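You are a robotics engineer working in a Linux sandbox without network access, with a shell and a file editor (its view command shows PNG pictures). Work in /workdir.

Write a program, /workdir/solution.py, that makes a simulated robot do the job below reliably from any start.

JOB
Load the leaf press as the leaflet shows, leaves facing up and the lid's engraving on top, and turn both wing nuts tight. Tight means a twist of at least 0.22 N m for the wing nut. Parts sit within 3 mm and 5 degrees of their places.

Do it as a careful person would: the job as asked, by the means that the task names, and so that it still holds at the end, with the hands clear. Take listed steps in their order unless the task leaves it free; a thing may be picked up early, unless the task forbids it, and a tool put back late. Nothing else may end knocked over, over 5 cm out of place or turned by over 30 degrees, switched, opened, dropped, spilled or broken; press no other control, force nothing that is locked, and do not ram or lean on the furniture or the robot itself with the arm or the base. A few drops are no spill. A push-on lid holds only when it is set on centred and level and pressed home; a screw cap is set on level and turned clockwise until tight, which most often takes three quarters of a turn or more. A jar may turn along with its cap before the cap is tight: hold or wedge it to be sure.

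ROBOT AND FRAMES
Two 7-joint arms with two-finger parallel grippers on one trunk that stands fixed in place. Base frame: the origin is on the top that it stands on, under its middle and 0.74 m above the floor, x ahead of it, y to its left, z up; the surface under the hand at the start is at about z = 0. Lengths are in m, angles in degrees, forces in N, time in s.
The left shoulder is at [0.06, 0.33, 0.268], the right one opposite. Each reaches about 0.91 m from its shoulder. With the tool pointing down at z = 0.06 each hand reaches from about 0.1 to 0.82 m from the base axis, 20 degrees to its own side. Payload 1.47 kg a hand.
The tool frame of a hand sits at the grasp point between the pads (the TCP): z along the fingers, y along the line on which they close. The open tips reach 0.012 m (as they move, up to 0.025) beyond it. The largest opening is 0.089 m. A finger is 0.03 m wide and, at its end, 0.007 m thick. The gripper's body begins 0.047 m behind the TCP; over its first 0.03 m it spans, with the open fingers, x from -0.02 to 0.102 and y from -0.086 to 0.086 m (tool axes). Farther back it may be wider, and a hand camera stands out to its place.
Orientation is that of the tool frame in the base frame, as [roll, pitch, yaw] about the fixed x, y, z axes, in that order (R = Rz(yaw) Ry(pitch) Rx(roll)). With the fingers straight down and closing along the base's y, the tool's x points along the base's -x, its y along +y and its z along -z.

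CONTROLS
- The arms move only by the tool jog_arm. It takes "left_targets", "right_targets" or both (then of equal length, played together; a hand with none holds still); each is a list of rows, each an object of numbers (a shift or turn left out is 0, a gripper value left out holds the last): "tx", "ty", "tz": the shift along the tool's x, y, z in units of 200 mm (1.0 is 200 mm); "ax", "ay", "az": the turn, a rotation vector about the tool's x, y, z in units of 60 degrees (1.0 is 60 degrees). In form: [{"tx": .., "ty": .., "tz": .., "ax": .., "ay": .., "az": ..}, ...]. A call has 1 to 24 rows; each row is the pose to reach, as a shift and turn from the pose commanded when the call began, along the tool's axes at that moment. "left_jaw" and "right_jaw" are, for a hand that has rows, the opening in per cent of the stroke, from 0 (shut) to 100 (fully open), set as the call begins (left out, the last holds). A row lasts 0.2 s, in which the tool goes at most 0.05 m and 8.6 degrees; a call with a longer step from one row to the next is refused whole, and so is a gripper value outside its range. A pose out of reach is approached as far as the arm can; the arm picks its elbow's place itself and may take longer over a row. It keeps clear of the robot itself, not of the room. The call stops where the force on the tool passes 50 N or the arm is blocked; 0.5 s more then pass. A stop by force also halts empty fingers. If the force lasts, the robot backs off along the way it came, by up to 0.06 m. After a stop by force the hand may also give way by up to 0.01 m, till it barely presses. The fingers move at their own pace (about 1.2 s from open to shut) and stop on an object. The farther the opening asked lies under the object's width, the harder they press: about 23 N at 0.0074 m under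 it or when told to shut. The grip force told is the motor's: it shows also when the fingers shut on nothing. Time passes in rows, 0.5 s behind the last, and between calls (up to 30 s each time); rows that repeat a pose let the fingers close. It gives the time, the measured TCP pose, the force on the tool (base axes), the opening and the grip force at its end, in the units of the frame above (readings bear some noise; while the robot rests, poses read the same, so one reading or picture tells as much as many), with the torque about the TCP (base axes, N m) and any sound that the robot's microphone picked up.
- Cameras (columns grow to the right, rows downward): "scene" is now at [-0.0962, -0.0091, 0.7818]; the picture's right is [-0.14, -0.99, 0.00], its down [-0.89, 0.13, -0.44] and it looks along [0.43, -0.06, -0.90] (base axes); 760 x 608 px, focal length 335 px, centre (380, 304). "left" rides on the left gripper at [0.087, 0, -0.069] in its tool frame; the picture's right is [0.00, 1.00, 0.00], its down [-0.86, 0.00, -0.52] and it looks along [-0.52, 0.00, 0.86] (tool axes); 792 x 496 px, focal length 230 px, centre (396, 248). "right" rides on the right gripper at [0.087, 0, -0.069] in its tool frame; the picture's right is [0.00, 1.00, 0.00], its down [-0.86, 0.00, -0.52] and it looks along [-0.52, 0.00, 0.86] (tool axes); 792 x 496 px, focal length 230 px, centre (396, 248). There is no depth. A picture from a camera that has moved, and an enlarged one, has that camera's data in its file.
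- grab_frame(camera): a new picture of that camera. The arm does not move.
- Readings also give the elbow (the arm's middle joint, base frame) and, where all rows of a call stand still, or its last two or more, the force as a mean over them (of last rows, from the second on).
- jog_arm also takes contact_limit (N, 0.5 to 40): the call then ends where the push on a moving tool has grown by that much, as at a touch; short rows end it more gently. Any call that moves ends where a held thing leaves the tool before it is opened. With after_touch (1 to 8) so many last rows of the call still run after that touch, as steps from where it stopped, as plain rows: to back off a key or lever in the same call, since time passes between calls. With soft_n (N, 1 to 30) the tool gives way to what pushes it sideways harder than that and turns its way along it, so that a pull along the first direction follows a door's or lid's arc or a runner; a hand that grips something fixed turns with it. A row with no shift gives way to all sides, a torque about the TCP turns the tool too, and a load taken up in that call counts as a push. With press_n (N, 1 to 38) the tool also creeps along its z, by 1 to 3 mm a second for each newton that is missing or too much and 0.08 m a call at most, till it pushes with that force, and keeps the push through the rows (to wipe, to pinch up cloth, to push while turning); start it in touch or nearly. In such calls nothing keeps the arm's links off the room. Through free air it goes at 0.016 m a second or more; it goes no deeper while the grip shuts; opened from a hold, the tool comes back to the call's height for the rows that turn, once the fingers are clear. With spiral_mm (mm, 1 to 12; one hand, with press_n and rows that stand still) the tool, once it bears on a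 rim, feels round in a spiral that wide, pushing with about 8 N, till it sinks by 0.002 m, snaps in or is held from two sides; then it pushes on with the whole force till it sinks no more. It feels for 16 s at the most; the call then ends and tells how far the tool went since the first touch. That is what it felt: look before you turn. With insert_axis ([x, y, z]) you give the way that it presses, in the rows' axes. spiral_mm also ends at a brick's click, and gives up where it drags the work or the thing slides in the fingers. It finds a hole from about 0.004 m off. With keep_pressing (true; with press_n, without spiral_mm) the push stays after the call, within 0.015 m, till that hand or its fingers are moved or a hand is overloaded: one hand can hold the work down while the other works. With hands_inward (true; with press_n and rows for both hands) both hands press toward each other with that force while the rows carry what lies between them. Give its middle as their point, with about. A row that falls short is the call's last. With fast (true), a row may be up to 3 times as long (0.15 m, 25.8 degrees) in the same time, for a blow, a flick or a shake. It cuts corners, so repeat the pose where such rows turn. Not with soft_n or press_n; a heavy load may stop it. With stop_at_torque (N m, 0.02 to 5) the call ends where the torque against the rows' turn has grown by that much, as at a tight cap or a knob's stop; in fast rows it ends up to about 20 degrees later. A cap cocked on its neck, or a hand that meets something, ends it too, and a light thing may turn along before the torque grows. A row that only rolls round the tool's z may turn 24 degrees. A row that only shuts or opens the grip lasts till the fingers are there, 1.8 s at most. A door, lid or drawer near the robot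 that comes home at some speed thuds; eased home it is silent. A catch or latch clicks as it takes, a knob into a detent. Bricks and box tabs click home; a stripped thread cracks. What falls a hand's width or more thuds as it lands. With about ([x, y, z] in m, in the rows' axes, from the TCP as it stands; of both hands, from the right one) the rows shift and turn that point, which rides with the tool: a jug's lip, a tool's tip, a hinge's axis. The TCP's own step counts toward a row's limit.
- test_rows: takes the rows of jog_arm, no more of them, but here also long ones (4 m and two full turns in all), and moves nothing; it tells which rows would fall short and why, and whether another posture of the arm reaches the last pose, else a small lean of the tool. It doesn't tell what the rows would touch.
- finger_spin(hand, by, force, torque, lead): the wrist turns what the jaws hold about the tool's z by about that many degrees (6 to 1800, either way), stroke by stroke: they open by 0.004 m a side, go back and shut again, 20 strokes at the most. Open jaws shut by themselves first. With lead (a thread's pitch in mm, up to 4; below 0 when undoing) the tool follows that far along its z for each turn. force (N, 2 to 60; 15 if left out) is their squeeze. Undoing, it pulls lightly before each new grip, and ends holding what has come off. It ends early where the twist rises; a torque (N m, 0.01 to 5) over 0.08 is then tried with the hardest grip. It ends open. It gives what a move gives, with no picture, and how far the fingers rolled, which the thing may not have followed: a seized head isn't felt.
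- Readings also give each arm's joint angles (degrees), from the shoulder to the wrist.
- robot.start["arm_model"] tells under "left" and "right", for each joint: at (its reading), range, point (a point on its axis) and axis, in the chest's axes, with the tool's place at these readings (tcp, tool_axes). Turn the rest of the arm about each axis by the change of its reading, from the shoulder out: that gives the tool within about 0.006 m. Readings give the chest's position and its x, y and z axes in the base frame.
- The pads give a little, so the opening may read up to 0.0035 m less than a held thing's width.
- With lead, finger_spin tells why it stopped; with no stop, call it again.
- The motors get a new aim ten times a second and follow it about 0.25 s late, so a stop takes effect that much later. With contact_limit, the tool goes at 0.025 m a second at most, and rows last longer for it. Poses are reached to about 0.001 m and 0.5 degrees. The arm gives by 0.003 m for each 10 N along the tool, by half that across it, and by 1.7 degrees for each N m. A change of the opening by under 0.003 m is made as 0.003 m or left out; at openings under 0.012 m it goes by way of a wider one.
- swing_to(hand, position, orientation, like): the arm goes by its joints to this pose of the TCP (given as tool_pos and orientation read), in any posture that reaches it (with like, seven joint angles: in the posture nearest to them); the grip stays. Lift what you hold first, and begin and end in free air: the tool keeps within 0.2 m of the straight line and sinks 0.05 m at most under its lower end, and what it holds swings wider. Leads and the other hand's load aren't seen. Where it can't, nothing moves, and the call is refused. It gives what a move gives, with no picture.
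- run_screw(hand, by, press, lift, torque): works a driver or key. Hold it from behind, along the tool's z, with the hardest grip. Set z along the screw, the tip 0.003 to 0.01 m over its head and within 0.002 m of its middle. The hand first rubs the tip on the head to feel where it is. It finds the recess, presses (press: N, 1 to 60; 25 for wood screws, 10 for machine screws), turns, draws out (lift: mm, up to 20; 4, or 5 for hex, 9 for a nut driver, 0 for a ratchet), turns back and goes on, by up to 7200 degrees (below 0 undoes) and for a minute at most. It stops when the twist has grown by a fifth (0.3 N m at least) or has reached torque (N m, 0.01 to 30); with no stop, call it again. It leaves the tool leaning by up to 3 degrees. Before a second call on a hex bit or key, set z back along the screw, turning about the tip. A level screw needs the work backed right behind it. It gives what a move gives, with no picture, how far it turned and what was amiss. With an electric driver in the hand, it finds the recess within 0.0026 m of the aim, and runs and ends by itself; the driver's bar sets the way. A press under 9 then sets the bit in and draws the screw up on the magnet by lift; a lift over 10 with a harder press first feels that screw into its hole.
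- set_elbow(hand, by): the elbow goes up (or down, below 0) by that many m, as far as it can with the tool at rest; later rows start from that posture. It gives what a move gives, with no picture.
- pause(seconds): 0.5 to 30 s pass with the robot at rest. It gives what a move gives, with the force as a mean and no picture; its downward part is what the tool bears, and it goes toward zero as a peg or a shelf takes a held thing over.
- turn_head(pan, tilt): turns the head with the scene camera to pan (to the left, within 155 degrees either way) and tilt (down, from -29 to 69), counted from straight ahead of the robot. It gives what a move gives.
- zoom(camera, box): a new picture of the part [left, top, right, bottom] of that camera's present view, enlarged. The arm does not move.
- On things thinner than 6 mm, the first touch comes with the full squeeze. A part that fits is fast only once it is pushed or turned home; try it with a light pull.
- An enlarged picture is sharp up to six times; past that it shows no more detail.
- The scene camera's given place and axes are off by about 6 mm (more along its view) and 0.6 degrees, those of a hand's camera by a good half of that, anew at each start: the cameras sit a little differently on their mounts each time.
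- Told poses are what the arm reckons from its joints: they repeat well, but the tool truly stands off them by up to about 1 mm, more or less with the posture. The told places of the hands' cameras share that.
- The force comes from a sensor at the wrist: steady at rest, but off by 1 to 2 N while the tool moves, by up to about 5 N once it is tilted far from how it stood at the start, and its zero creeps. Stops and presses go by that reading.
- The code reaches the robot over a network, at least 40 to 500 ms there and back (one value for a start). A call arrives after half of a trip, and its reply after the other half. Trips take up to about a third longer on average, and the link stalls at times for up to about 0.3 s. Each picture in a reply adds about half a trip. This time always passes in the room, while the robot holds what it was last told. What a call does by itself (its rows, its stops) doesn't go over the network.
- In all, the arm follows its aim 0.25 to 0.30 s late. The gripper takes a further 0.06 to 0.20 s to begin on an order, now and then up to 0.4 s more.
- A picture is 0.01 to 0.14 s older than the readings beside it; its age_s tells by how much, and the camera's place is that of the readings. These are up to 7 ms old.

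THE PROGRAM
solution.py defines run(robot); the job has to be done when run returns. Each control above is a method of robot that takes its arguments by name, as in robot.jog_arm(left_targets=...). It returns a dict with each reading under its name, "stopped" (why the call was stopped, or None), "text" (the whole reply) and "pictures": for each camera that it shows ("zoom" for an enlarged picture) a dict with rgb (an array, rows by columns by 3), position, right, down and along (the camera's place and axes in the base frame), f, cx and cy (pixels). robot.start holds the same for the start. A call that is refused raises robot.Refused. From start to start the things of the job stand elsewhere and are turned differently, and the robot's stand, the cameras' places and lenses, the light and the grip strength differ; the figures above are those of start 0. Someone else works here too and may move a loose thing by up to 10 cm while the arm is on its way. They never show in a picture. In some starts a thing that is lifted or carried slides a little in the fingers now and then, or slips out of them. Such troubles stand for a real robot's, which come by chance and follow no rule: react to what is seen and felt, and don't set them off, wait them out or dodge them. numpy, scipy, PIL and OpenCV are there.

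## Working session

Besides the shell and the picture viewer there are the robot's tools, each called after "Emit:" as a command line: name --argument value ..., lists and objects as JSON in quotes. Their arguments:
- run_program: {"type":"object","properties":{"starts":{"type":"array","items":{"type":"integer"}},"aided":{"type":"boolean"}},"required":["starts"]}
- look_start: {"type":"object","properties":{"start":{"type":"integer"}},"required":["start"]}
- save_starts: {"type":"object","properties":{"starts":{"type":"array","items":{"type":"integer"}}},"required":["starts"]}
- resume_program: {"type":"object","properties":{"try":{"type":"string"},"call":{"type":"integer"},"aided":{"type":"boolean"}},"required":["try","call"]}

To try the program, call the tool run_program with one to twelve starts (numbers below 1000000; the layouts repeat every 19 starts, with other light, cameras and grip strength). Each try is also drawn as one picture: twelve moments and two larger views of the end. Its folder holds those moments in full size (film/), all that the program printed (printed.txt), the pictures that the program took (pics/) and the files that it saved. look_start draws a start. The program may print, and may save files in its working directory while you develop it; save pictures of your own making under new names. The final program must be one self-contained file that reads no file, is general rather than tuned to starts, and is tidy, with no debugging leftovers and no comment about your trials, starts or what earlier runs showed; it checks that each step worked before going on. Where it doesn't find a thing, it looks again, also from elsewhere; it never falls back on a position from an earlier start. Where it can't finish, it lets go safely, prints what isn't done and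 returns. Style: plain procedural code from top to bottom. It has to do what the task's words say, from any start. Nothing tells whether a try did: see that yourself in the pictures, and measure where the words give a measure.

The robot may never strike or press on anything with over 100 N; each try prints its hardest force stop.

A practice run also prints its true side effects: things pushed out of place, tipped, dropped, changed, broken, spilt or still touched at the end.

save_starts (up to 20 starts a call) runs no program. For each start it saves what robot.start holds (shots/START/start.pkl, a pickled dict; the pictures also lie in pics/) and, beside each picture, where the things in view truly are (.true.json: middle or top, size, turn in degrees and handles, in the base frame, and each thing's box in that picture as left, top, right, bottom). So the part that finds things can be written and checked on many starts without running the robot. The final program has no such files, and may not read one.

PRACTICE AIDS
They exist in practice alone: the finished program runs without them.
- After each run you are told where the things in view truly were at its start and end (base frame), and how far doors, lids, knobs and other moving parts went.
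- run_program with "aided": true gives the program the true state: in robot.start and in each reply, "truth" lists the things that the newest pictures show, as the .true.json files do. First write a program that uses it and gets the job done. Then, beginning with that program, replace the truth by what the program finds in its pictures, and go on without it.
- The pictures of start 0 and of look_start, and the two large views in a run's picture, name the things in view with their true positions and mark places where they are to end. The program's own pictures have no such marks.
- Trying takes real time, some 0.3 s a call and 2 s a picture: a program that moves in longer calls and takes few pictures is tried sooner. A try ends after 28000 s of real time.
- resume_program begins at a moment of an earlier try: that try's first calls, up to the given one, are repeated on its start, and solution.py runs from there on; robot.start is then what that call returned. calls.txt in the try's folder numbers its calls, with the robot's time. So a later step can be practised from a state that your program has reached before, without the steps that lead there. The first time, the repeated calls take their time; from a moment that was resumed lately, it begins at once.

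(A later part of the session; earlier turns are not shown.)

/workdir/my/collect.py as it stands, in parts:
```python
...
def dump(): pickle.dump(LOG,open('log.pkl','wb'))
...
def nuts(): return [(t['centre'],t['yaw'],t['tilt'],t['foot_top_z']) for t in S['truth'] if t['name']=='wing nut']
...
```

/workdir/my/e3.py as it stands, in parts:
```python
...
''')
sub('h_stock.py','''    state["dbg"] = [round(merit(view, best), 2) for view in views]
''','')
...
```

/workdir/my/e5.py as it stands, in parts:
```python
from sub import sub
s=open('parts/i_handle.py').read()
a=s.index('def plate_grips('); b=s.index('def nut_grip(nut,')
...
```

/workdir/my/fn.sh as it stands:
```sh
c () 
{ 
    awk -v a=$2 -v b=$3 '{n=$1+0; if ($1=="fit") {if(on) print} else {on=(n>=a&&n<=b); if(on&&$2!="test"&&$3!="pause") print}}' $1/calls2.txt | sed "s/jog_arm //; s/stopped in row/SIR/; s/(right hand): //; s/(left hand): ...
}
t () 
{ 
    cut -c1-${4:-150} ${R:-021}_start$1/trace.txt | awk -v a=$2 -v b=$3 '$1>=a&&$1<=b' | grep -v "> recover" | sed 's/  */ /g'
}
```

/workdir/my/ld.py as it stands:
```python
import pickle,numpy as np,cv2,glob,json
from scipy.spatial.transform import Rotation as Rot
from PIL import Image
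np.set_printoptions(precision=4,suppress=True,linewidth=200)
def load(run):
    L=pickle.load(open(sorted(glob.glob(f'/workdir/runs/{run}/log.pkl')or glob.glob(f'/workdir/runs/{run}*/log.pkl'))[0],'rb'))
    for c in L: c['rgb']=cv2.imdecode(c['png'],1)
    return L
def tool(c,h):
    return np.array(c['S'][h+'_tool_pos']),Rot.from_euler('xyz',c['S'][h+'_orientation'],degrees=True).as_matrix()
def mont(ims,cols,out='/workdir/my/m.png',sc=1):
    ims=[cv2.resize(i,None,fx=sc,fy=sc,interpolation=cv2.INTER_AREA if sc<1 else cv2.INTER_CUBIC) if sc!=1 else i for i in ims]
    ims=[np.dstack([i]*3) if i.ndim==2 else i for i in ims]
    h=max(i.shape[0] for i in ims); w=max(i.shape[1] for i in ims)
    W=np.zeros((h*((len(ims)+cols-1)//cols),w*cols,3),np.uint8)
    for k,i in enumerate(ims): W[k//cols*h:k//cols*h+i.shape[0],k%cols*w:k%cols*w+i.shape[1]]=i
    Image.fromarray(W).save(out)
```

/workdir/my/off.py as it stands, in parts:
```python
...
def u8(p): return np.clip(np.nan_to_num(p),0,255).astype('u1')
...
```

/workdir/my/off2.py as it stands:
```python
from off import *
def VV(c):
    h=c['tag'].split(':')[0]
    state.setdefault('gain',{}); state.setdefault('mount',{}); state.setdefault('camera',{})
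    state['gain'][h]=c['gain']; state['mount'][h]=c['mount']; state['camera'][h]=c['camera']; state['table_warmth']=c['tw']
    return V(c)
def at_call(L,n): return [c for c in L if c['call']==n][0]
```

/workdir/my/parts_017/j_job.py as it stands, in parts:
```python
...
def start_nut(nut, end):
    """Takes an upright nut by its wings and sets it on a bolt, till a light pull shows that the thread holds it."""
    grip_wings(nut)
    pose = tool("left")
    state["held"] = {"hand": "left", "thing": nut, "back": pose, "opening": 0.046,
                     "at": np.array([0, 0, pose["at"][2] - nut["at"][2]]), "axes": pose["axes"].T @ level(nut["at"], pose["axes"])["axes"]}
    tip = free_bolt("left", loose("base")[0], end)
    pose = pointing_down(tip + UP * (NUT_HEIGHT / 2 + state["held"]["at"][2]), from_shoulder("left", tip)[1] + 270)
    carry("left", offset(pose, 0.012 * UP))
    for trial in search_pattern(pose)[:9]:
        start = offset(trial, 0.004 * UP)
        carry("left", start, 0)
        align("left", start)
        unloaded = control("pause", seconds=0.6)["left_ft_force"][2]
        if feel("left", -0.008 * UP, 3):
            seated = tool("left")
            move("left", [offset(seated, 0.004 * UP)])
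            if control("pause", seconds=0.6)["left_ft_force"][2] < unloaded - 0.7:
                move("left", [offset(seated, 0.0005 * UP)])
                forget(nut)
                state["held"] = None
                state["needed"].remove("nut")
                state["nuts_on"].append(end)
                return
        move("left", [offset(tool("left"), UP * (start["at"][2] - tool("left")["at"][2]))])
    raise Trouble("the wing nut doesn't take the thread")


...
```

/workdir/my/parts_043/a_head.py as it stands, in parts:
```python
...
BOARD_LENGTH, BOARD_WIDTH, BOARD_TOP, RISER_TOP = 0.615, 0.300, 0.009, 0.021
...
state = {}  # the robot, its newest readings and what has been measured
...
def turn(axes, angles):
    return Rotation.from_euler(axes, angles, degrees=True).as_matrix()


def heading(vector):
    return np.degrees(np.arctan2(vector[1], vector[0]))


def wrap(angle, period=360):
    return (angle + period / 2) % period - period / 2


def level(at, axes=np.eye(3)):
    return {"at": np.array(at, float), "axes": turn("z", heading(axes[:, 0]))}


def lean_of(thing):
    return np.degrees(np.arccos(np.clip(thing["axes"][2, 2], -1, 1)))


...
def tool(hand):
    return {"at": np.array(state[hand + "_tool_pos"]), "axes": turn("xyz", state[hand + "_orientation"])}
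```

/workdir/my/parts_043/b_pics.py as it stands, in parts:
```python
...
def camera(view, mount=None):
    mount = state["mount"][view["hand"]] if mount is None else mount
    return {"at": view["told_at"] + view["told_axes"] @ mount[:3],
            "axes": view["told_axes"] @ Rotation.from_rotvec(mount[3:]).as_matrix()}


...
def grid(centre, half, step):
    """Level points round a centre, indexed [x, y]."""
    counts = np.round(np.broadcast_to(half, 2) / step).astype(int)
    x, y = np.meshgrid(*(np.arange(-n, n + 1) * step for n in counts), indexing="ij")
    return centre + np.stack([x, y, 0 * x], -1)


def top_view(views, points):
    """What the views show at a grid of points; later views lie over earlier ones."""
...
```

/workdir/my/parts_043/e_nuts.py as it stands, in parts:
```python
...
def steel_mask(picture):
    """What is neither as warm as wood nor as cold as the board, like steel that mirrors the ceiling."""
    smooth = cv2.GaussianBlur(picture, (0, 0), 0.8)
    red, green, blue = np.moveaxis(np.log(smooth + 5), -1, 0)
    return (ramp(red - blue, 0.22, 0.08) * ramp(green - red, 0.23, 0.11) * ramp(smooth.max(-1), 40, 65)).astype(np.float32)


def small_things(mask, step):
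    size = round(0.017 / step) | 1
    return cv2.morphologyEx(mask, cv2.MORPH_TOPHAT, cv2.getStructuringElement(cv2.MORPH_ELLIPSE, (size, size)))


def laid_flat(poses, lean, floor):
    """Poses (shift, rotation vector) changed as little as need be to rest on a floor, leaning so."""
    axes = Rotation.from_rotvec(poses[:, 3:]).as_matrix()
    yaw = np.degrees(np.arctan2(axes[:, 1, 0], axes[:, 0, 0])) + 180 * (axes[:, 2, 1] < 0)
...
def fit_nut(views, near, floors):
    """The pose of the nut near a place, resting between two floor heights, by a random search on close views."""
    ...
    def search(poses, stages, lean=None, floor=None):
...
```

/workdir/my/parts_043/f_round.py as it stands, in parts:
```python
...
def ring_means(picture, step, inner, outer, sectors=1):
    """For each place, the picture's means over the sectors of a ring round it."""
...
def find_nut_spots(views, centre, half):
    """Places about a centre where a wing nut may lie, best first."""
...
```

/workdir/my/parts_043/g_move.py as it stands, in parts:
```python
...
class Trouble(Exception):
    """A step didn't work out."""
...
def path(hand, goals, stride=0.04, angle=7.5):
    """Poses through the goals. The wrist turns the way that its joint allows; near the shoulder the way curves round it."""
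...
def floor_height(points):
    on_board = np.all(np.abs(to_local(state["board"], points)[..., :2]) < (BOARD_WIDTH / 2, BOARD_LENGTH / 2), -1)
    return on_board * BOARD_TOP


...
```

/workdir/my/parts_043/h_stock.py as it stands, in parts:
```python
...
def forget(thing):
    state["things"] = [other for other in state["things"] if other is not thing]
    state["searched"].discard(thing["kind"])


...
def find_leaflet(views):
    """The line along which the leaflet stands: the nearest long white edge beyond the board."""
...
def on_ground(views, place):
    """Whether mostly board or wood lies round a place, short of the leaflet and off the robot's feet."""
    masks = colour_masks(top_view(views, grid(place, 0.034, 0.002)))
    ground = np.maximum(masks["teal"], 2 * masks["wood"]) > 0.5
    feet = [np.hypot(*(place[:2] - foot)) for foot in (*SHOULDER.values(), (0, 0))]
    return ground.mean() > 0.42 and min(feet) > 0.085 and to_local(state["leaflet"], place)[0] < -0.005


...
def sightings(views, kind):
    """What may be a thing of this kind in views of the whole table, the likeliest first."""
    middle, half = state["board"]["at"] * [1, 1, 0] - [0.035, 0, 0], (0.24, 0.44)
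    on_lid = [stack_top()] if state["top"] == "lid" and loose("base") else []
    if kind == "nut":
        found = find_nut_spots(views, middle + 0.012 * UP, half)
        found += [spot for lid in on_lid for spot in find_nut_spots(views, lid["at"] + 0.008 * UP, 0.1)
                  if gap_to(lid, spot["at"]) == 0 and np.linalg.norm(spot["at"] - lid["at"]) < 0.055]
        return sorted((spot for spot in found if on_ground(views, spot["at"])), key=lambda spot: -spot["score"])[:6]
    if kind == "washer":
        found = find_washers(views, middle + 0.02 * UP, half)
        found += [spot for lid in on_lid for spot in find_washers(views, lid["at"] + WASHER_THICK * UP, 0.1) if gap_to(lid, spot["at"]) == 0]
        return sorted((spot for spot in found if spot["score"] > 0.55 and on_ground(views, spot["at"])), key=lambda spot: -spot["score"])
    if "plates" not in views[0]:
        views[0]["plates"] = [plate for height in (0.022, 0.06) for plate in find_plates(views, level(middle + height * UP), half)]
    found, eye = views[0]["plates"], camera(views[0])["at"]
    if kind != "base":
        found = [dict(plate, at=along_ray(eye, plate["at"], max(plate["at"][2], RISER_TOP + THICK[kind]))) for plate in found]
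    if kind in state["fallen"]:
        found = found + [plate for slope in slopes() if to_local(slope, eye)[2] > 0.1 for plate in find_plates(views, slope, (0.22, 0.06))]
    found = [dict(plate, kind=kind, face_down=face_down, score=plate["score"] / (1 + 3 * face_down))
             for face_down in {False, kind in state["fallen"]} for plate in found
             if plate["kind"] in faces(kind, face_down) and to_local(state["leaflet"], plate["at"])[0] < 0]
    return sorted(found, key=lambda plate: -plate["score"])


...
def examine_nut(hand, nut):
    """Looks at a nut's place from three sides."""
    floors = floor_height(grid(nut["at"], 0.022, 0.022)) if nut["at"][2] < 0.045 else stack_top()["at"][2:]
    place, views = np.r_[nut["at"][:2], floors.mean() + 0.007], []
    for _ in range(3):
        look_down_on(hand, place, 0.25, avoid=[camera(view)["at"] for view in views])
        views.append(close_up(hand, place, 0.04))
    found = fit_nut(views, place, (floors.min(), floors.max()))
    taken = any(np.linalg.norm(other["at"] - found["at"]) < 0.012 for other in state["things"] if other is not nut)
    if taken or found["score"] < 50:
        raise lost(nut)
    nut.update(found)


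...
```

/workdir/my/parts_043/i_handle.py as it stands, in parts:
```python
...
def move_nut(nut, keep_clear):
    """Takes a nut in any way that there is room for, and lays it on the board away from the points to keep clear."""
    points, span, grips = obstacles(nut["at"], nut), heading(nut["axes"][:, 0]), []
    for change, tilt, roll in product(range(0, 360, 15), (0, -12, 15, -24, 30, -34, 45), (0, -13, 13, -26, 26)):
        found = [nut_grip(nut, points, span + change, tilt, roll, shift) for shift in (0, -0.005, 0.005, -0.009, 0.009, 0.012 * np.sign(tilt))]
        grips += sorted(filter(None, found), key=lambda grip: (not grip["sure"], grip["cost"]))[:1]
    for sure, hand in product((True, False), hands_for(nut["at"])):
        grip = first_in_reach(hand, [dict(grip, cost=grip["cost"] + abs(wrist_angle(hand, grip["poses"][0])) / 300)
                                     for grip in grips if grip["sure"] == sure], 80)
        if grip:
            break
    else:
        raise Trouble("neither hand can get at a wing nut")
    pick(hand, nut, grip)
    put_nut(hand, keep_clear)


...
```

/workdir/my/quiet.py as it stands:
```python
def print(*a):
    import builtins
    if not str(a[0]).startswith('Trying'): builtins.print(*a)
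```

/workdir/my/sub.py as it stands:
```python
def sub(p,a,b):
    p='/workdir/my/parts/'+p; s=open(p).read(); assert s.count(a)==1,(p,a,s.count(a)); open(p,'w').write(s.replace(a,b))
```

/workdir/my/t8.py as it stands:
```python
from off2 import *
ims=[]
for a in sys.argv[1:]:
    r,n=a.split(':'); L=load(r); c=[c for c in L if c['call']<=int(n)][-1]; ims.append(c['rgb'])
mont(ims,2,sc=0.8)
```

```bash
cd /workdir/my; cat off.py | head -30; cat > t50.py <<'E'
from off2 import *
# top views + masks of the three views of each nut fit
rows=[]
for a in sys.argv[1:]:
    r,n=a.split(':'); n=int(n); L=load(r)
    cs=[c for c in L if c['call']<=n and 'zoom' in c['tag']][-3:]
    vs=[VV(c) for c in cs]
    # place = where the zooms aim
    A=np.zeros((3,3));b=np.zeros(3)
    for v,c in zip(vs,cs):
        cam=camera(v); h,w=v['rgb'].shape[:2]
        d=cam['axes']@np.r_[(np.array([w/2,h/2])-v['centre'])/v['f'],1]; 
        p=cam['at']+d*(0.012-cam['at'][2])/d[2]; b+=p/3
    pts=grid(b,0.045,0.0005)
    row=[]
    for v in vs:
        tv=top_view([v],pts); m=small_things(steel_mask(tv),0.0005)
        row+= [u8(np.nan_to_num(tv))[::-1,::-1], np.repeat((m*255).astype(np.uint8)[::-1,::-1,None],3,2)]
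    rows.append(np.hstack(row)); print(a,b)
cv2.imwrite('m.png',cv2.resize(np.vstack(rows),None,fx=1.25,fy=1.25)[...,::-1])
E
python t50.py 043_start92:90 043_start92:808 043_start92:822 043_start92:858 043_start90:646 043_start77:793
```

```text
import sys,glob,time
from ld import *
src=''.join(open(f).read() for f in sorted(glob.glob('/workdir/my/parts/*.py')))
exec(compile(src,'sol','exec'))
def setup(L):
    state.update(gain={h:np.ones(3) for h in SIDE},camera={h:np.array([.0868,0,-.0695]) for h in SIDE},mount={h:np.zeros(6) for h in SIDE})
    for h in SIDE:
        cs=[c for c in L if c['tag']==h+':survey']
        if cs: balance_colours(V(cs[0]))
def V(c):
    state.update({k:v for k,v in c['S'].items()}); v=make_view(c['tag'].split(':')[0],c); v['tag']=c['tag']; v['S']=c['S']; return v
def u8(p): return np.clip(np.nan_to_num(p),0,255).astype('u1')
import pickle
def cal(s):
    L=load(f'013_start{s}'); setup(L); M=pickle.load(open('/workdir/my/mounts.pkl','rb'))
    for h in SIDE: state['mount'][h]=M[s,h]
    return L
def nutsets(s):
    L=cal(s); T=[t for t in L[0]['all'] if t['name']=='wing nut']
    vs=[V(c) for c in L if c['tag'].endswith('z:nut')]
    for k in(0,3):
        g=vs[k:k+3]
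        yield g,min(T,key=lambda t:np.linalg.norm(project(g[0],np.array(t['centre']))-[396,248]))
043_start92:90 [ 0.3001 -0.2654  0.012 ]
043_start92:808 [ 0.4962 -0.1891  0.012 ]
043_start92:822 [ 0.5271 -0.1858  0.012 ]
043_start92:858 [ 0.5264 -0.1873  0.012 ]
043_start90:646 [ 0.1713 -0.3112  0.012 ]
043_start77:793 [ 0.3005 -0.144   0.012 ]
```

View /workdir/my/m.png

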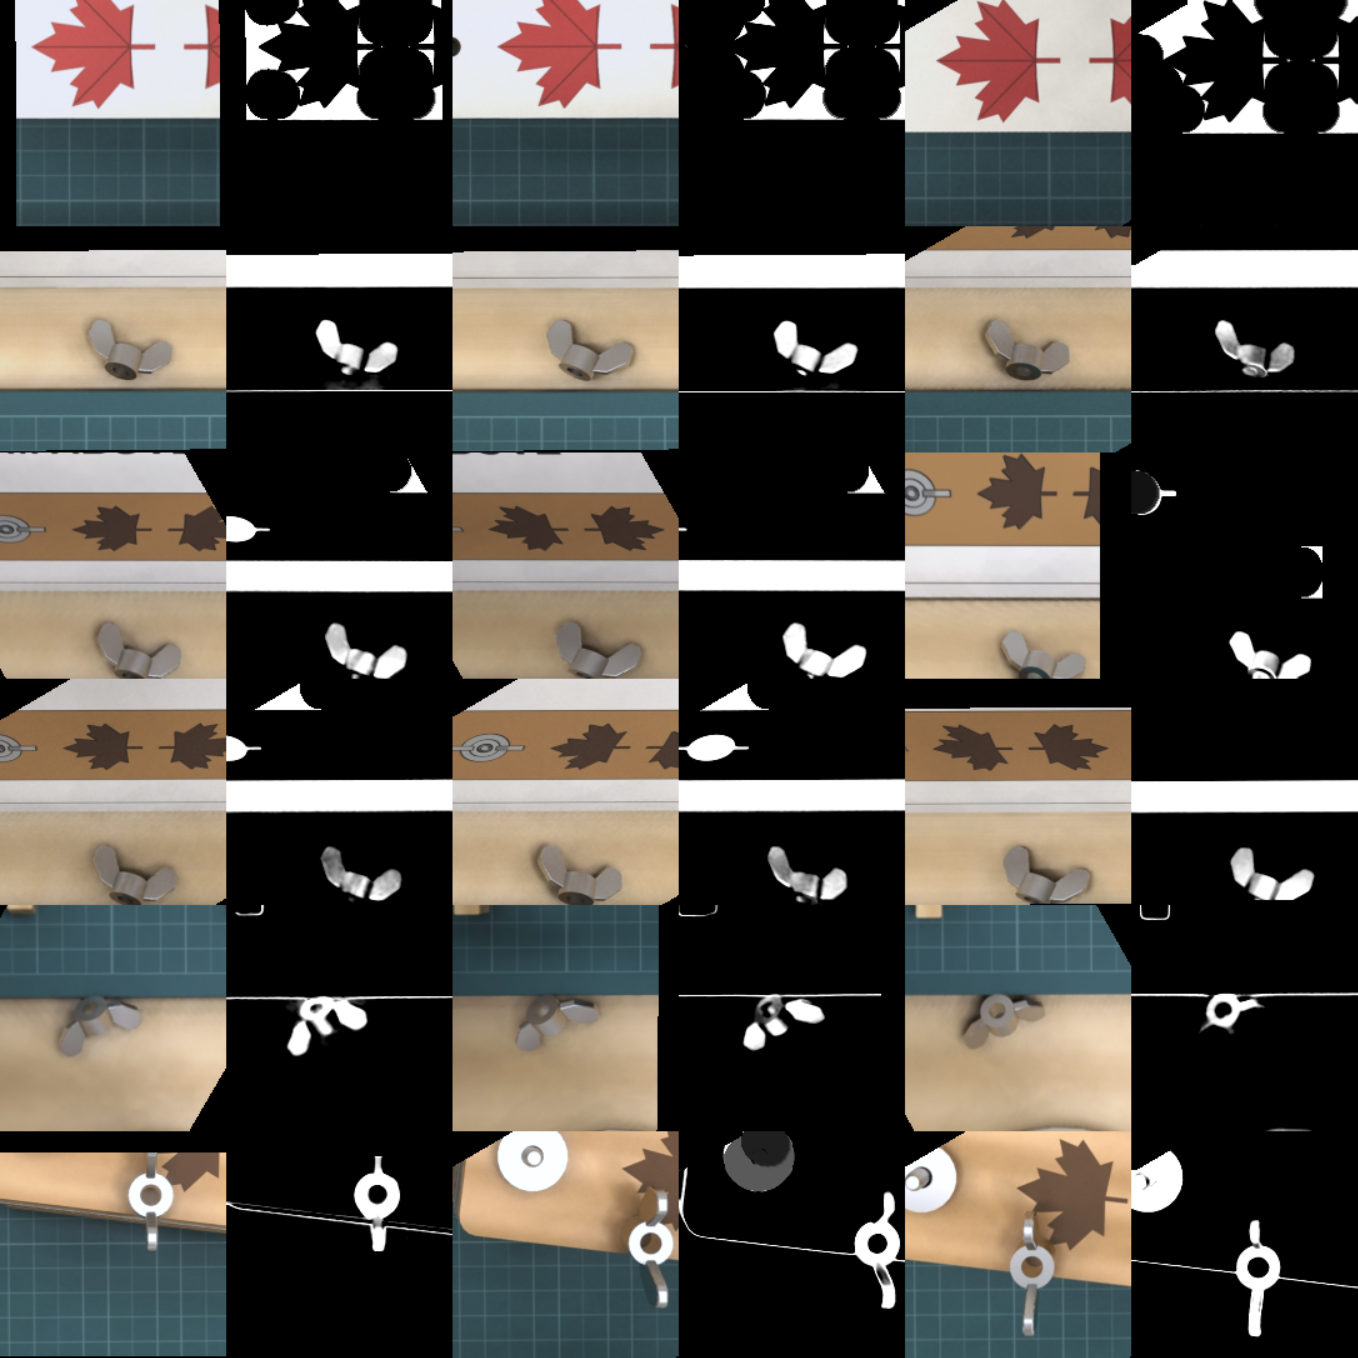

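```bash
cd /workdir/my; cat > mknuts.py <<'E'
from off2 import *
import re,pickle,os
out=[]
for d in sorted(glob.glob('/workdir/runs/04[03]_start*'))+sorted(glob.glob('/workdir/runs/02[5-7]_start*')):
    if not os.path.exists(d+'/log.pkl'): continue
    r=os.path.basename(d); lines=[l for l in open(d+'/trace.txt') if '= fit_nut' in l]
    if not lines: continue
    L=load(r)
    if 'mount' not in L[0] or not L[0].get('truth'): continue
    board=[t for c in L for t in (c['truth'] or []) if 'teal' in t['name']][0]
    for l in lines:
        n=int(l.split()[0]); sc=float(re.search(r'score (-?\d+)',l).group(1)); zfit=float(re.search(r'nut \[([^\]]*)\]',l).group(1).split()[2])/1e3
        cs=[c for c in L if c['call']<=n and 'zoom' in c['tag']][-3:]
        vs=[VV(c) for c in cs]
        z=0.070 if zfit>0.05 else 0.012
        P=[]
        for v in vs:
            cam=camera(v); h,w=v['rgb'].shape[:2]
            dd=cam['axes']@np.r_[(np.array([w/2,h/2])-v['centre'])/v['f'],1]; P.append(cam['at']+dd*(z-cam['at'][2])/dd[2])
        p=np.median(P,0)
        state['board']=level(np.r_[board['centre'][:2],BOARD_TOP],turn('z',wrap(board['yaw'],90)))
        floors=floor_height(grid(p,0.022,0.022)) if z<0.045 else np.array([0.063])
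        p[2]=floors.mean()+0.007
        T=[t for c in cs for t in c['truth'] if t['name']=='wing nut']
        T=min(T,key=lambda t:np.hypot(*(np.array(t['centre'])-p)[:2]),default=None)
        if T is not None and (np.hypot(*(np.array(T['centre'])-p)[:2])>0.042 or abs(T['centre'][2]-p[2])>0.03): T=None
        for v in vs: v.pop('S'); v['rgb']=v['rgb'].astype(np.float16)
        out.append(dict(name=f'{r}:{n}',views=vs,mount=cs[0]['mount'],place=p,floors=(floors.min(),floors.max()),truth=T,old=sc))
pickle.dump(out,open('/tmp/nuts.pkl','wb')); print(len(out),sum(o['truth'] is None for o in out))
E
time python mknuts.py; python t8.py 043_start82:248 043_start82:249 043_start82:283 043_start82:317
```

```text
bash: 11944 Killed                     python mknuts.py

real	0m36.611s
user	0m17.594s
sys	0m8.705s
```

View /workdir/my/m.png

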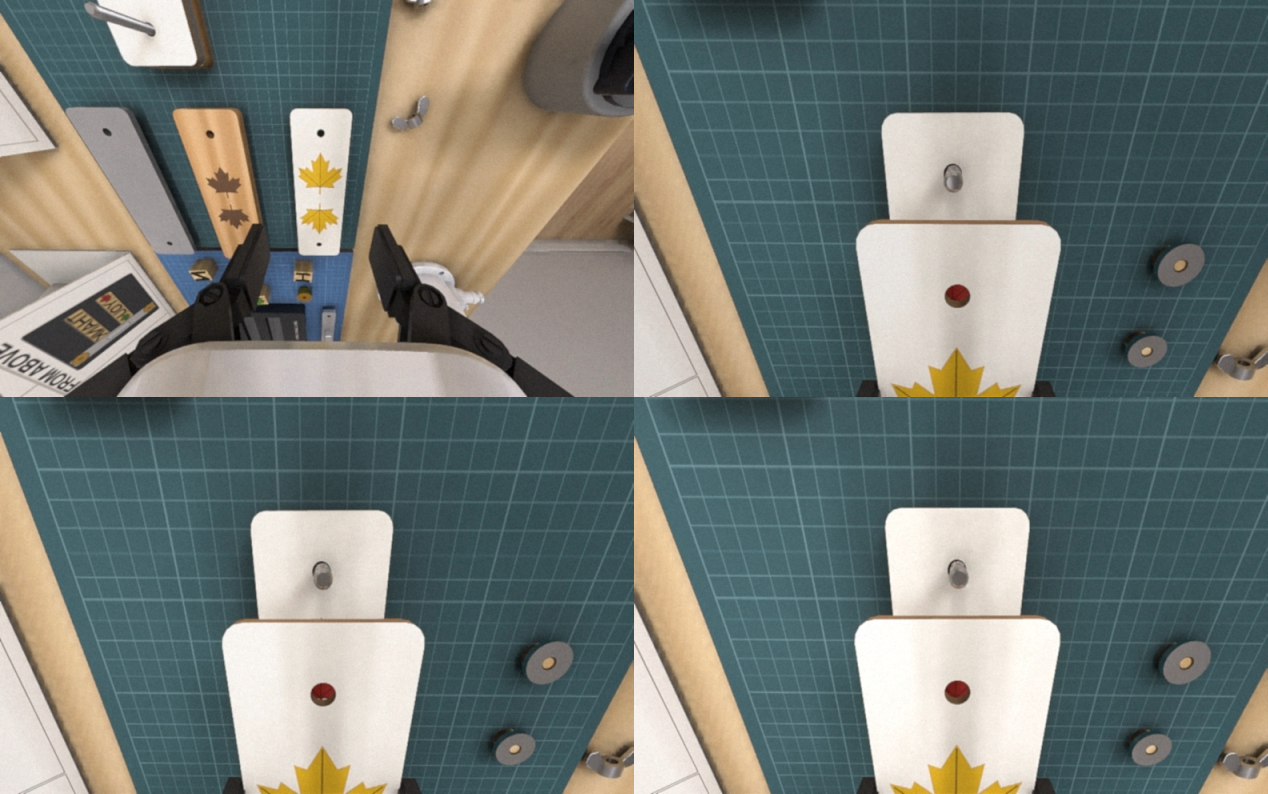

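```bash
cd /workdir/my; cat ld.py; sed -i "s/for v in vs: v.pop('S'); v\['rgb'\]=v\['rgb'\].astype(np.float16)/for v,c in zip(vs,cs): v.pop('S'); v.pop('rgb'); v['png']=cv2.imencode('.jpg',c['rgb'],[1,97])[1]; v['gain']=c['gain']/" mknuts.py; sed -i "s/^pickle.dump(out/del L\npickle.dump(out/; s/sorted(glob.glob('\/workdir\/runs\/02\[5-7\]_start\*'))/sorted(glob.glob('\/workdir\/runs\/02[67]_start*'))/" mknuts.py; free -m | head -2; time python mknuts.py
```

```text
import pickle,numpy as np,cv2,glob,json
from scipy.spatial.transform import Rotation as Rot
from PIL import Image
np.set_printoptions(precision=4,suppress=True,linewidth=200)
def load(run):
    L=pickle.load(open(sorted(glob.glob(f'/workdir/runs/{run}/log.pkl')or glob.glob(f'/workdir/runs/{run}*/log.pkl'))[0],'rb'))
    for c in L: c['rgb']=cv2.imdecode(c['png'],1)
    return L
def tool(c,h):
    return np.array(c['S'][h+'_tool_pos']),Rot.from_euler('xyz',c['S'][h+'_orientation'],degrees=True).as_matrix()
def mont(ims,cols,out='/workdir/my/m.png',sc=1):
    ims=[cv2.resize(i,None,fx=sc,fy=sc,interpolation=cv2.INTER_AREA if sc<1 else cv2.INTER_CUBIC) if sc!=1 else i for i in ims]
    ims=[np.dstack([i]*3) if i.ndim==2 else i for i in ims]
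    h=max(i.shape[0] for i in ims); w=max(i.shape[1] for i in ims)
    W=np.zeros((h*((len(ims)+cols-1)//cols),w*cols,3),np.uint8)
    for k,i in enumerate(ims): W[k//cols*h:k//cols*h+i.shape[0],k%cols*w:k%cols*w+i.shape[1]]=i
    Image.fromarray(W).save(out)
               total        used        free      shared  buff/cache   available
Mem:            3984         369        3505          13         336        3615
372 13
real	0m15.272s
user	0m14.333s
sys	0m0.796s
```

```bash
cd /workdir/my; cat > t51.py <<'E'
import os; os.environ['OMP_NUM_THREADS']='1'; os.environ['OPENBLAS_NUM_THREADS']='1'
from off2 import *
import off
from multiprocessing import Pool
cv2.setNumThreads(1)
D=pickle.load(open('/tmp/nuts.pkl','rb'))
mode=sys.argv[1]
old=off.small_things
def bars(mask,step):
    out=[]
    for angle in range(0,180,10):
        x,y,_=np.moveaxis(np.abs(grid(np.zeros(3),0.022,step)@turn("z",angle)),-1,0)
        out.append(cv2.morphologyEx(mask,cv2.MORPH_OPEN,np.uint8((x<0.021)&(y<0.0013)),borderType=cv2.BORDER_CONSTANT,borderValue=0))
    return np.max(out,0)
if mode=='par': off.small_things=lambda m,s: np.minimum(old(m,s),m-bars(m,s))
if mode=='seq': off.small_things=lambda m,s: old(m,s)-bars(old(m,s),s)
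def one(i):
    o=D[i]; vs=[dict(v,rgb=(cv2.imdecode(v['png'],1)*v['gain']).astype(np.float32)) for v in o['views']]
    state['mount']={vs[0]['hand']:o['mount']}
    f=fit_nut(vs,o['place'],o['floors']); T=o['truth']
    return (o['name'],o['old'],f['score'],None if T is None else (np.hypot(*(f['at']-T['centre'])[:2])*1e3,lean_of(f)-T['tilt'],wrap(heading(f['axes'][:,0])-T['yaw'],180)))
idx=[i for i,o in enumerate(D) if o['old']<75 and (o['truth'] is None or o['truth']['tilt']>10 or i%4==0) or o['truth'] is None or i%6==0 or '043_start92' in o['name']]
with Pool(2) as p: R=p.map(one,idx)
pickle.dump(R,open(f'/tmp/nutfit_{mode}.pkl','wb')); print(len(R))
E
time python t51.py par; time python t51.py seq; python - <<'E'
import pickle,numpy as np
A,B=[pickle.load(open(f'/tmp/nutfit_{m}.pkl','rb')) for m in('par','seq')]
f=lambda e:'false' if e is None else np.round(e,0).tolist()
for a,b in zip(A,B):
    bad=lambda e:e is None or e[0]>2.5 or abs(e[1])>12
    if bad(a[3]) or bad(b[3]) or a[2]<55 or abs(a[2]-a[1])>15: print(a[0],int(a[1]),'| par',int(a[2]),f(a[3]),'| seq',int(b[2]),f(b[3]))
E
```

```text
106
106
040_start66:445 101 | par 101 [1.0, -27.0, 1.0] | seq 101 [1.0, -27.0, 1.0]
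040_start70:480 -5 | par -3 false | seq -3 false
040_start71:791 64 | par 63 [1.0, -14.0, 4.0] | seq 63 [1.0, -14.0, 4.0]
040_start71:902 21 | par 16 false | seq 18 false
040_start71:1180 157 | par 90 [1.0, 0.0, 1.0] | seq 156 [0.0, 0.0, 2.0]
040_start72:766 62 | par 63 [2.0, 15.0, -4.0] | seq 63 [2.0, 15.0, -4.0]
040_start73:96 66 | par 0 false | seq 66 false
040_start73:699 2 | par 2 false | seq 2 false
040_start73:779 10 | par 10 false | seq 10 false
043_start76:91 3 | par 0 false | seq 0 false
043_start77:793 11 | par 10 false | seq 10 false
043_start82:90 64 | par 19 false | seq 53 false
043_start82:811 -2 | par -2 false | seq -2 false
043_start82:844 6 | par -3 false | seq -3 false
043_start87:568 117 | par 119 [1.0, -27.0, 1.0] | seq 119 [1.0, -27.0, 1.0]
043_start90:646 49 | par 49 [1.0, -15.0, 3.0] | seq 49 [1.0, -15.0, 3.0]
043_start90:681 49 | par 48 [1.0, -15.0, 4.0] | seq 48 [1.0, -15.0, 4.0]
043_start90:701 47 | par 47 [1.0, -15.0, 4.0] | seq 47 [1.0, -15.0, 4.0]
043_start90:725 58 | par 46 [1.0, -15.0, 3.0] | seq 46 [1.0, -15.0, 3.0]
043_start90:738 69 | par 56 [1.0, -15.0, 2.0] | seq 56 [1.0, -15.0, 2.0]
043_start92:90 64 | par 1 false | seq 64 false
043_start92:774 6 | par 6 false | seq 6 false
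043_start92:808 140 | par 88 [0.0, 0.0, -1.0] | seq 88 [0.0, 0.0, -1.0]
043_start92:822 86 | par 120 [1.0, -10.0, -0.0] | seq 120 [1.0, -10.0, -0.0]
043_start92:858 132 | par 67 [1.0, 0.0, 0.0] | seq 67 [1.0, 0.0, 0.0]
043_start92:879 131 | par 64 [1.0, 0.0, 2.0] | seq 64 [1.0, 0.0, 2.0]
043_start92:900 130 | par 64 [0.0, 0.0, 2.0] | seq 64 [0.0, 0.0, 2.0]
043_start92:921 127 | par 33 [1.0, 0.0, 5.0] | seq 33 [1.0, 0.0, 5.0]
043_start92:942 127 | par 37 [1.0, 0.0, 4.0] | seq 37 [1.0, 0.0, 4.0]
043_start92:963 130 | par 67 [0.0, 0.0, 2.0] | seq 67 [0.0, 0.0, 2.0]
027_start21:831 124 | par 123 [1.0, -32.0, 0.0] | seq 123 [1.0, -32.0, 0.0]
027_start25:475 -3 | par -2 false | seq -2 false
027_start26:994 141 | par 141 [1.0, -27.0, -3.0] | seq 141 [1.0, -27.0, -3.0]
real	0m54.297s
user	1m39.593s
sys	0m2.669s

real	0m56.857s
user	1m43.014s
sys	0m2.609s
```

```bash
cd /workdir/my; cat > t52.py <<'E'
import os; os.environ['OMP_NUM_THREADS']='1'; os.environ['OPENBLAS_NUM_THREADS']='1'
from off2 import *
import off
from multiprocessing import Pool
cv2.setNumThreads(1)
old=off.small_things
def bars(mask,step):
    out=[]
    for angle in range(0,180,10):
        x,y,_=np.moveaxis(np.abs(grid(np.zeros(3),0.022,step)@turn("z",angle)),-1,0)
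        out.append(cv2.morphologyEx(mask,cv2.MORPH_OPEN,np.uint8((x<0.021)&(y<0.0013)),borderType=cv2.BORDER_CONSTANT,borderValue=0))
    return np.max(out,0)
new=lambda m,s: np.minimum(old(m,s),m-bars(m,s))
def one(d):
    r=os.path.basename(d); L=load(r); out=[]
    board=[t for c in L for t in (c['truth'] or []) if 'teal' in t['name']][0]
    state['board']=level(np.r_[board['centre'][:2],BOARD_TOP],turn('z',wrap(board['yaw'],90)))
    for l in open(d+'/trace.txt'):
        if '= sightings nut' not in l: continue
        n=int(l.split()[0]); k=[i for i,c in enumerate(L) if c['call']<=n and c['tag'].endswith('grab_frame') and i+4<len(L) and all(L[i+j]['tag'].endswith('zoom') and L[i+j]['call']==c['call']+j for j in (1,2,3,4))][-1]
        vs=[VV(c) for c in L[k:k+5]]
        state['leaflet']=find_leaflet(vs)
        T=[np.array(t['centre']) for t in L[k]['truth'] if t['name']=='wing nut' and t['centre'][2]<0.04]
        W=[np.array(t['centre']) for t in L[k]['truth'] if 'washer' in t['name'] or t['name']=='wing nut']
        s=f'{r}:{n}'
        for f in (old,new):
            off.small_things=f; t0=time.time()
            S=[p for p in find_nut_spots(vs,state["board"]["at"]*[1,1,0]-[0.035,0,-0.012],(0.24,0.44)) if on_ground(vs,p['at'])]
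            tr=[max([p['score'] for p in S if np.hypot(*(p['at']-t)[:2])<0.015],default=0) for t in T]
            fa=[p['score'] for p in S if min([np.hypot(*(p['at']-t)[:2]) for t in W])>0.025]
            s+=f" | {[int(x) for x in tr]} ahead {sum(x>min(tr,default=0) for x in fa)} of {len(fa)}"
        out.append(s+f' {time.time()-t0:.1f}s')
    return out
with Pool(2) as p:
    for o in p.imap(one,sorted(glob.glob('/workdir/runs/04[03]_start*'))): print('\n'.join(o))
E
time python t52.py; cd ../runs; . ../my/fn.sh; R=043; t 87 556 640 140 | grep -v find_bolt
```

```text
040_start58:65 | [153, 277] ahead 0 of 12 | [153, 274] ahead 0 of 0 0.4s
040_start59:66 | [252, 193] ahead 0 of 14 | [252, 193] ahead 0 of 2 0.4s
040_start62:65 | [243, 205] ahead 0 of 14 | [243, 205] ahead 0 of 2 0.4s
040_start65:65 | [178, 222] ahead 0 of 24 | [178, 221] ahead 0 of 10 0.5s
040_start66:65 | [201, 202] ahead 0 of 16 | [201, 202] ahead 0 of 3 0.4s
040_start69:65 | [216, 217] ahead 0 of 15 | [216, 217] ahead 0 of 4 0.5s
040_start70:65 | [176, 192] ahead 0 of 12 | [176, 192] ahead 0 of 2 0.4s
040_start70:502 | [192, 196] ahead 0 of 2 | [192, 196] ahead 0 of 1 0.4s
040_start71:65 | [252, 171] ahead 0 of 17 | [252, 161] ahead 0 of 3 0.4s
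040_start71:924 | [239] ahead 0 of 18 | [0] ahead 11 of 11 0.4s
040_start72:65 | [266, 273] ahead 0 of 16 | [266, 273] ahead 0 of 2 0.4s
040_start72:754 | [115] ahead 0 of 11 | [115] ahead 0 of 6 0.4s
040_start73:72 | [138, 276] ahead 4 of 14 | [138, 276] ahead 0 of 2 0.4s
040_start73:721 | [154] ahead 0 of 0 | [153] ahead 0 of 0 0.3s
040_start73:800 | [85] ahead 0 of 0 | [85] ahead 0 of 0 0.4s
040_start74:67 | [228, 245] ahead 0 of 14 | [228, 245] ahead 0 of 2 0.4s
040_start75:65 | [256, 198] ahead 0 of 13 | [256, 198] ahead 0 of 2 0.4s
043_start76:65 | [252, 194] ahead 0 of 16 | [252, 194] ahead 0 of 3 0.4s
043_start77:65 | [275, 262] ahead 0 of 15 | [275, 261] ahead 0 of 2 0.4s
043_start77:780 | [] ahead 23 of 23 | [] ahead 14 of 14 0.4s
043_start79:65 | [255, 208] ahead 0 of 14 | [255, 207] ahead 0 of 2 0.4s
043_start80:68 | [250, 186] ahead 0 of 13 | [250, 186] ahead 0 of 2 0.4s
043_start82:64 | [99, 168] ahead 11 of 23 | [99, 168] ahead 0 of 13 0.5s
043_start82:832 | [106] ahead 2 of 22 | [106] ahead 0 of 12 0.5s
043_start83:64 | [193, 196] ahead 0 of 12 | [193, 195] ahead 0 of 2 0.4s
043_start86:64 | [269, 251] ahead 0 of 13 | [268, 251] ahead 0 of 2 0.4s
043_start87:65 | [192, 266] ahead 0 of 17 | [192, 266] ahead 0 of 4 0.4s
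043_start88:65 | [208, 214] ahead 0 of 19 | [208, 214] ahead 0 of 7 0.5s
043_start90:65 | [254, 145] ahead 0 of 13 | [252, 142] ahead 0 of 2 0.4s
043_start90:667 | [128] ahead 0 of 0 | [126] ahead 0 of 0 0.3s
043_start90:689 | [155] ahead 0 of 0 | [149] ahead 0 of 0 0.3s
043_start90:711 | [104] ahead 0 of 0 | [96] ahead 0 of 0 0.3s
043_start90:773 | [180] ahead 0 of 1 | [178] ahead 0 of 1 0.4s
043_start92:66 | [109, 259] ahead 10 of 11 | [109, 259] ahead 0 of 1 0.4s
043_start92:796 | [126] ahead 0 of 0 | [126] ahead 0 of 0 0.4s
043_start93:67 | [243, 232] ahead 0 of 13 | [243, 232] ahead 0 of 2 0.4s
 568 802.5 = fit_nut score 117 nut [454.4 -20.6 15.6] yaw 96.2 lean 90.0 | err [ 0.4 -0.6] yaw 1.2 tilt 117 z [0.004, 0.025]
 568 802.5 = examine l nut [454.4 -20.6 15.6] yaw 96.2 lean 90.0 | err [ 0.4 -0.6] yaw 1.2 tilt 117 z [0.004, 0.025]
 568 802.5 > move_nut nut
 576 825.0 = pick r nut [-0.3 -0. 18.7] yaw -84 lean 0 o 0.0209 g 28.2
 577 825.0 = first_in_reach right cost 0.4 crowd 0.0 of 140
 577 825.0 = low_carry 0.118
 600 862.3 = fit_nut score 159 nut [252.5 -3.6 14.3] yaw 29.9 lean 117.0 | err [0.5 0.4] yaw -0.1 tilt 117 z [0.004, 0.025]
 600 862.3 = examine l nut [252.5 -3.6 14.3] yaw 29.9 lean 117.0 | err [0.5 0.4] yaw -0.1 tilt 117 z [0.004, 0.025]
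 600 862.3 > stand_up nut
 608 877.2 = pick l nut [-9.4 0. 20.8] yaw -240 lean 0 o 0.0357 g 27.9
 618 897.4 = stand_up True
 630 908.0 = fit_nut score 70 nut [334.6 -98.9 72.5] yaw -132.4 lean 0.0 | err [ 0.6 -0.9] yaw 0.6 tilt 0 z [0.063, 0.082]
 630 908.0 = examine l nut [334.6 -98.9 72.5] yaw -132.4 lean 0.0 | err [ 0.6 -0.9] yaw 0.6 tilt 0 z [0.063, 0.082]
 630 908.0 > pick_upright left nut
 638 920.7 = pick_upright True
 638 920.7 > start_nut left 0
real	0m29.843s
user	0m55.675s
sys	0m1.691s
```

```bash
cd /workdir/my; python - <<'E'
from sub import sub
sub('e_nuts.py','''def small_things(mask, step):
    size = round(0.017 / step) | 1
    return cv2.morphologyEx(mask, cv2.MORPH_TOPHAT, cv2.getStructuringElement(cv2.MORPH_ELLIPSE, (size, size)))
''','''def small_things(mask, step):
    """The mask without what is wider than a wing nut, and with what is longer than one made faint."""
    size = round(0.017 / step) | 1
    narrow = cv2.morphologyEx(mask, cv2.MORPH_TOPHAT, cv2.getStructuringElement(cv2.MORPH_ELLIPSE, (size, size)))
    bars = [np.all(np.abs(grid(np.zeros(3), 0.022, step) @ turn("z", angle)) < (0.021, 0.0013, 1), -1) for angle in range(0, 180, 10)]
    long = [cv2.morphologyEx(mask, cv2.MORPH_OPEN, np.uint8(bar), borderType=cv2.BORDER_CONSTANT, borderValue=0) for bar in bars]
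    return narrow * (1 - 0.65 * np.max(long, 0))
''')
sub('h_stock.py','found["score"] < 50','found["score"] < 35')
sub('h_stock.py','''key=lambda spot: -spot["score"])[:6]''','''key=lambda spot: -spot["score"])[:8]''')
sub('i_handle.py','''    else:
        raise Trouble("neither hand can get at a wing nut")
''','''    else:
        forget(nut)
        raise Trouble("neither hand can get at a wing nut")
''')
E
python t51.py cur; python - <<'E'
import pickle,numpy as np
A=pickle.load(open(f'/tmp/nutfit_cur.pkl','rb'))
f=lambda e:'false' if e is None else np.round(e,0).tolist()
for a in A:
    bad=lambda e:e is None or e[0]>2.5 or abs(e[1])>12
    if bad(a[3]) or a[2]<55 or abs(a[2]-a[1])>15: print(a[0],int(a[1]),'| cur',int(a[2]),f(a[3]))
E
sed -i 's/for f in (old,new):/for f in (old,):/' t52.py; python t52.py | grep -v "ahead 0 of"
```

```text
106
040_start66:445 101 | cur 101 [1.0, -27.0, 1.0]
040_start70:480 -5 | cur -3 false
040_start71:791 64 | cur 63 [1.0, -14.0, 4.0]
040_start71:902 21 | cur 17 false
040_start71:1180 157 | cur 113 [0.0, 0.0, 1.0]
040_start72:766 62 | cur 63 [2.0, 15.0, -4.0]
040_start73:96 66 | cur 0 false
040_start73:699 2 | cur 2 false
040_start73:779 10 | cur 10 false
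043_start76:91 3 | cur 0 false
043_start77:793 11 | cur 10 false
043_start82:90 64 | cur 22 false
043_start82:811 -2 | cur -2 false
043_start82:844 6 | cur -1 false
043_start87:568 117 | cur 119 [1.0, -27.0, 1.0]
043_start90:646 49 | cur 49 [1.0, -15.0, 3.0]
043_start90:681 49 | cur 48 [1.0, -15.0, 4.0]
043_start90:701 47 | cur 47 [1.0, -15.0, 4.0]
043_start90:725 58 | cur 46 [1.0, -15.0, 3.0]
043_start90:738 69 | cur 56 [1.0, -15.0, 2.0]
043_start92:90 64 | cur 0 false
043_start92:774 6 | cur 6 false
043_start92:808 140 | cur 88 [0.0, -0.0, -1.0]
043_start92:822 86 | cur 120 [1.0, -9.0, 0.0]
043_start92:858 132 | cur 0 [32.0, 19.0, 20.0]
043_start92:879 131 | cur 0 [33.0, 19.0, 20.0]
043_start92:900 130 | cur 0 [36.0, -73.0, 20.0]
043_start92:921 127 | cur 0 [37.0, -73.0, 21.0]
043_start92:942 127 | cur 0 [42.0, -73.0, 20.0]
043_start92:963 130 | cur 0 [38.0, -73.0, 20.0]
027_start21:831 124 | cur 123 [1.0, -32.0, 0.0]
027_start25:475 -3 | cur -2 false
027_start26:994 141 | cur 141 [1.0, -27.0, -3.0]
043_start77:780 | [] ahead 23 of 23 0.6s
```

```bash
cd /workdir/my; cat > t53.py <<'E'
import os; os.environ['OMP_NUM_THREADS']='1'; os.environ['OPENBLAS_NUM_THREADS']='1'
from off2 import *
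from multiprocessing import Pool
cv2.setNumThreads(1)
# crops of the bolt seen past a held plate, with true tips
def one(d):
    r=os.path.basename(d); L=load(r); out=[]; lines=open(d+'/trace.txt').read().split('\n')
    for a,b in zip(lines,lines[1:]):
        if 'measure_held_plate' in a and 'find_bolt' in b:
            n=int(a.split()[0]); c=[c for c in L if c['call']<=n][-1]; v=VV(c)
            T=[t for t in c['truth'] if t['name']=='press base']
            if not T: continue
            T=T[0]; tips=[np.r_[T['centre'][:2],T['foot_top_z'][1]]+s*0.07*turn('z',T['yaw'])[:,0] for s in(1,-1)]
            h=v['hand']; tip=max(tips,key=lambda t:(t-tool(h)['at'])@tool(h)['axes'][:,0])
            out.append((f'{r}:{n}','None' in b,top_view([v],grid(tip,0.022,0.00012)).astype(np.float16)))
    return out
with Pool(2) as p: R=sum(p.map(one,sorted(glob.glob('/workdir/runs/04[03]_start*'))),[])
pickle.dump(R,open('/tmp/bolts.pkl','wb')); print(len(R),[r[0] for r in R if r[1]])
def sc(pic):
    step=0.00012; light=np.nan_to_num(np.log(pic.astype(np.float32).mean(2)+20),nan=4.5).astype(np.float32)
    inside=ring_means(light,step,0.0012,0.0019,sectors=12); outside=ring_means(light,step,0.0021,0.0026,sectors=12); middle=ring_means(light,step,-1,0.0011)
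    return np.sqrt(np.abs(inside-outside)+0.005).mean(0)**2-np.concatenate([inside,middle]).std(0)
dist=np.linalg.norm(grid(np.zeros(3),0.022,0.00012),axis=2); res=[]
for name,miss,pic in R:
    s=sc(pic); res.append((s[dist<0.0015].max(),s[(dist>0.002)&(dist<0.005)].max(),s[(dist>0.005)&(dist<0.018)].max(),name,miss))
res.sort()
for x in res[:14]: print(np.round(x[:3],2),x[3:])
a=np.array([x[:3] for x in res]); print(np.percentile(a,[0,5,25,50,75,95,100],axis=0))
names=[x[3] for x in res[:16]]; P={r[0]:r[2] for r in R}
mont([u8(P[n].astype(np.float32))[110:-110,110:-110] for n in names],8,sc=1)
E
time python t53.py
```

```text
146 ['043_start82:249', '043_start82:283']
[0.03 0.4  0.09] ('043_start92:189', False)
[0.17 0.16 0.09] ('043_start82:249', True)
[0.18 0.17 0.09] ('043_start82:283', True)
[0.2  0.12 0.1 ] ('043_start82:317', False)
[0.23 0.11 0.13] ('040_start73:200', False)
[0.37 0.56 0.17] ('043_start83:322', False)
[0.39 0.18 0.1 ] ('043_start82:373', False)
[0.41 0.29 0.14] ('043_start82:198', False)
[0.44 0.3  0.14] ('043_start90:306', False)
[0.44 0.14 0.16] ('040_start59:154', False)
[0.46 0.1  0.16] ('040_start72:184', False)
[0.46 0.1  0.12] ('043_start90:118', False)
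[0.47 0.14 0.11] ('043_start80:181', False)
[0.47 0.37 0.14] ('040_start59:242', False)
[[0.0302 0.03   0.056 ]
 [0.4154 0.0541 0.0631]
 [0.5446 0.1131 0.1138]
 [0.6113 0.2131 0.1436]
 [0.6777 0.2797 0.1713]
 [0.7545 0.3878 0.2366]
 [0.794  0.5735 0.5097]]
real	0m27.357s
user	0m30.689s
sys	0m0.784s
```

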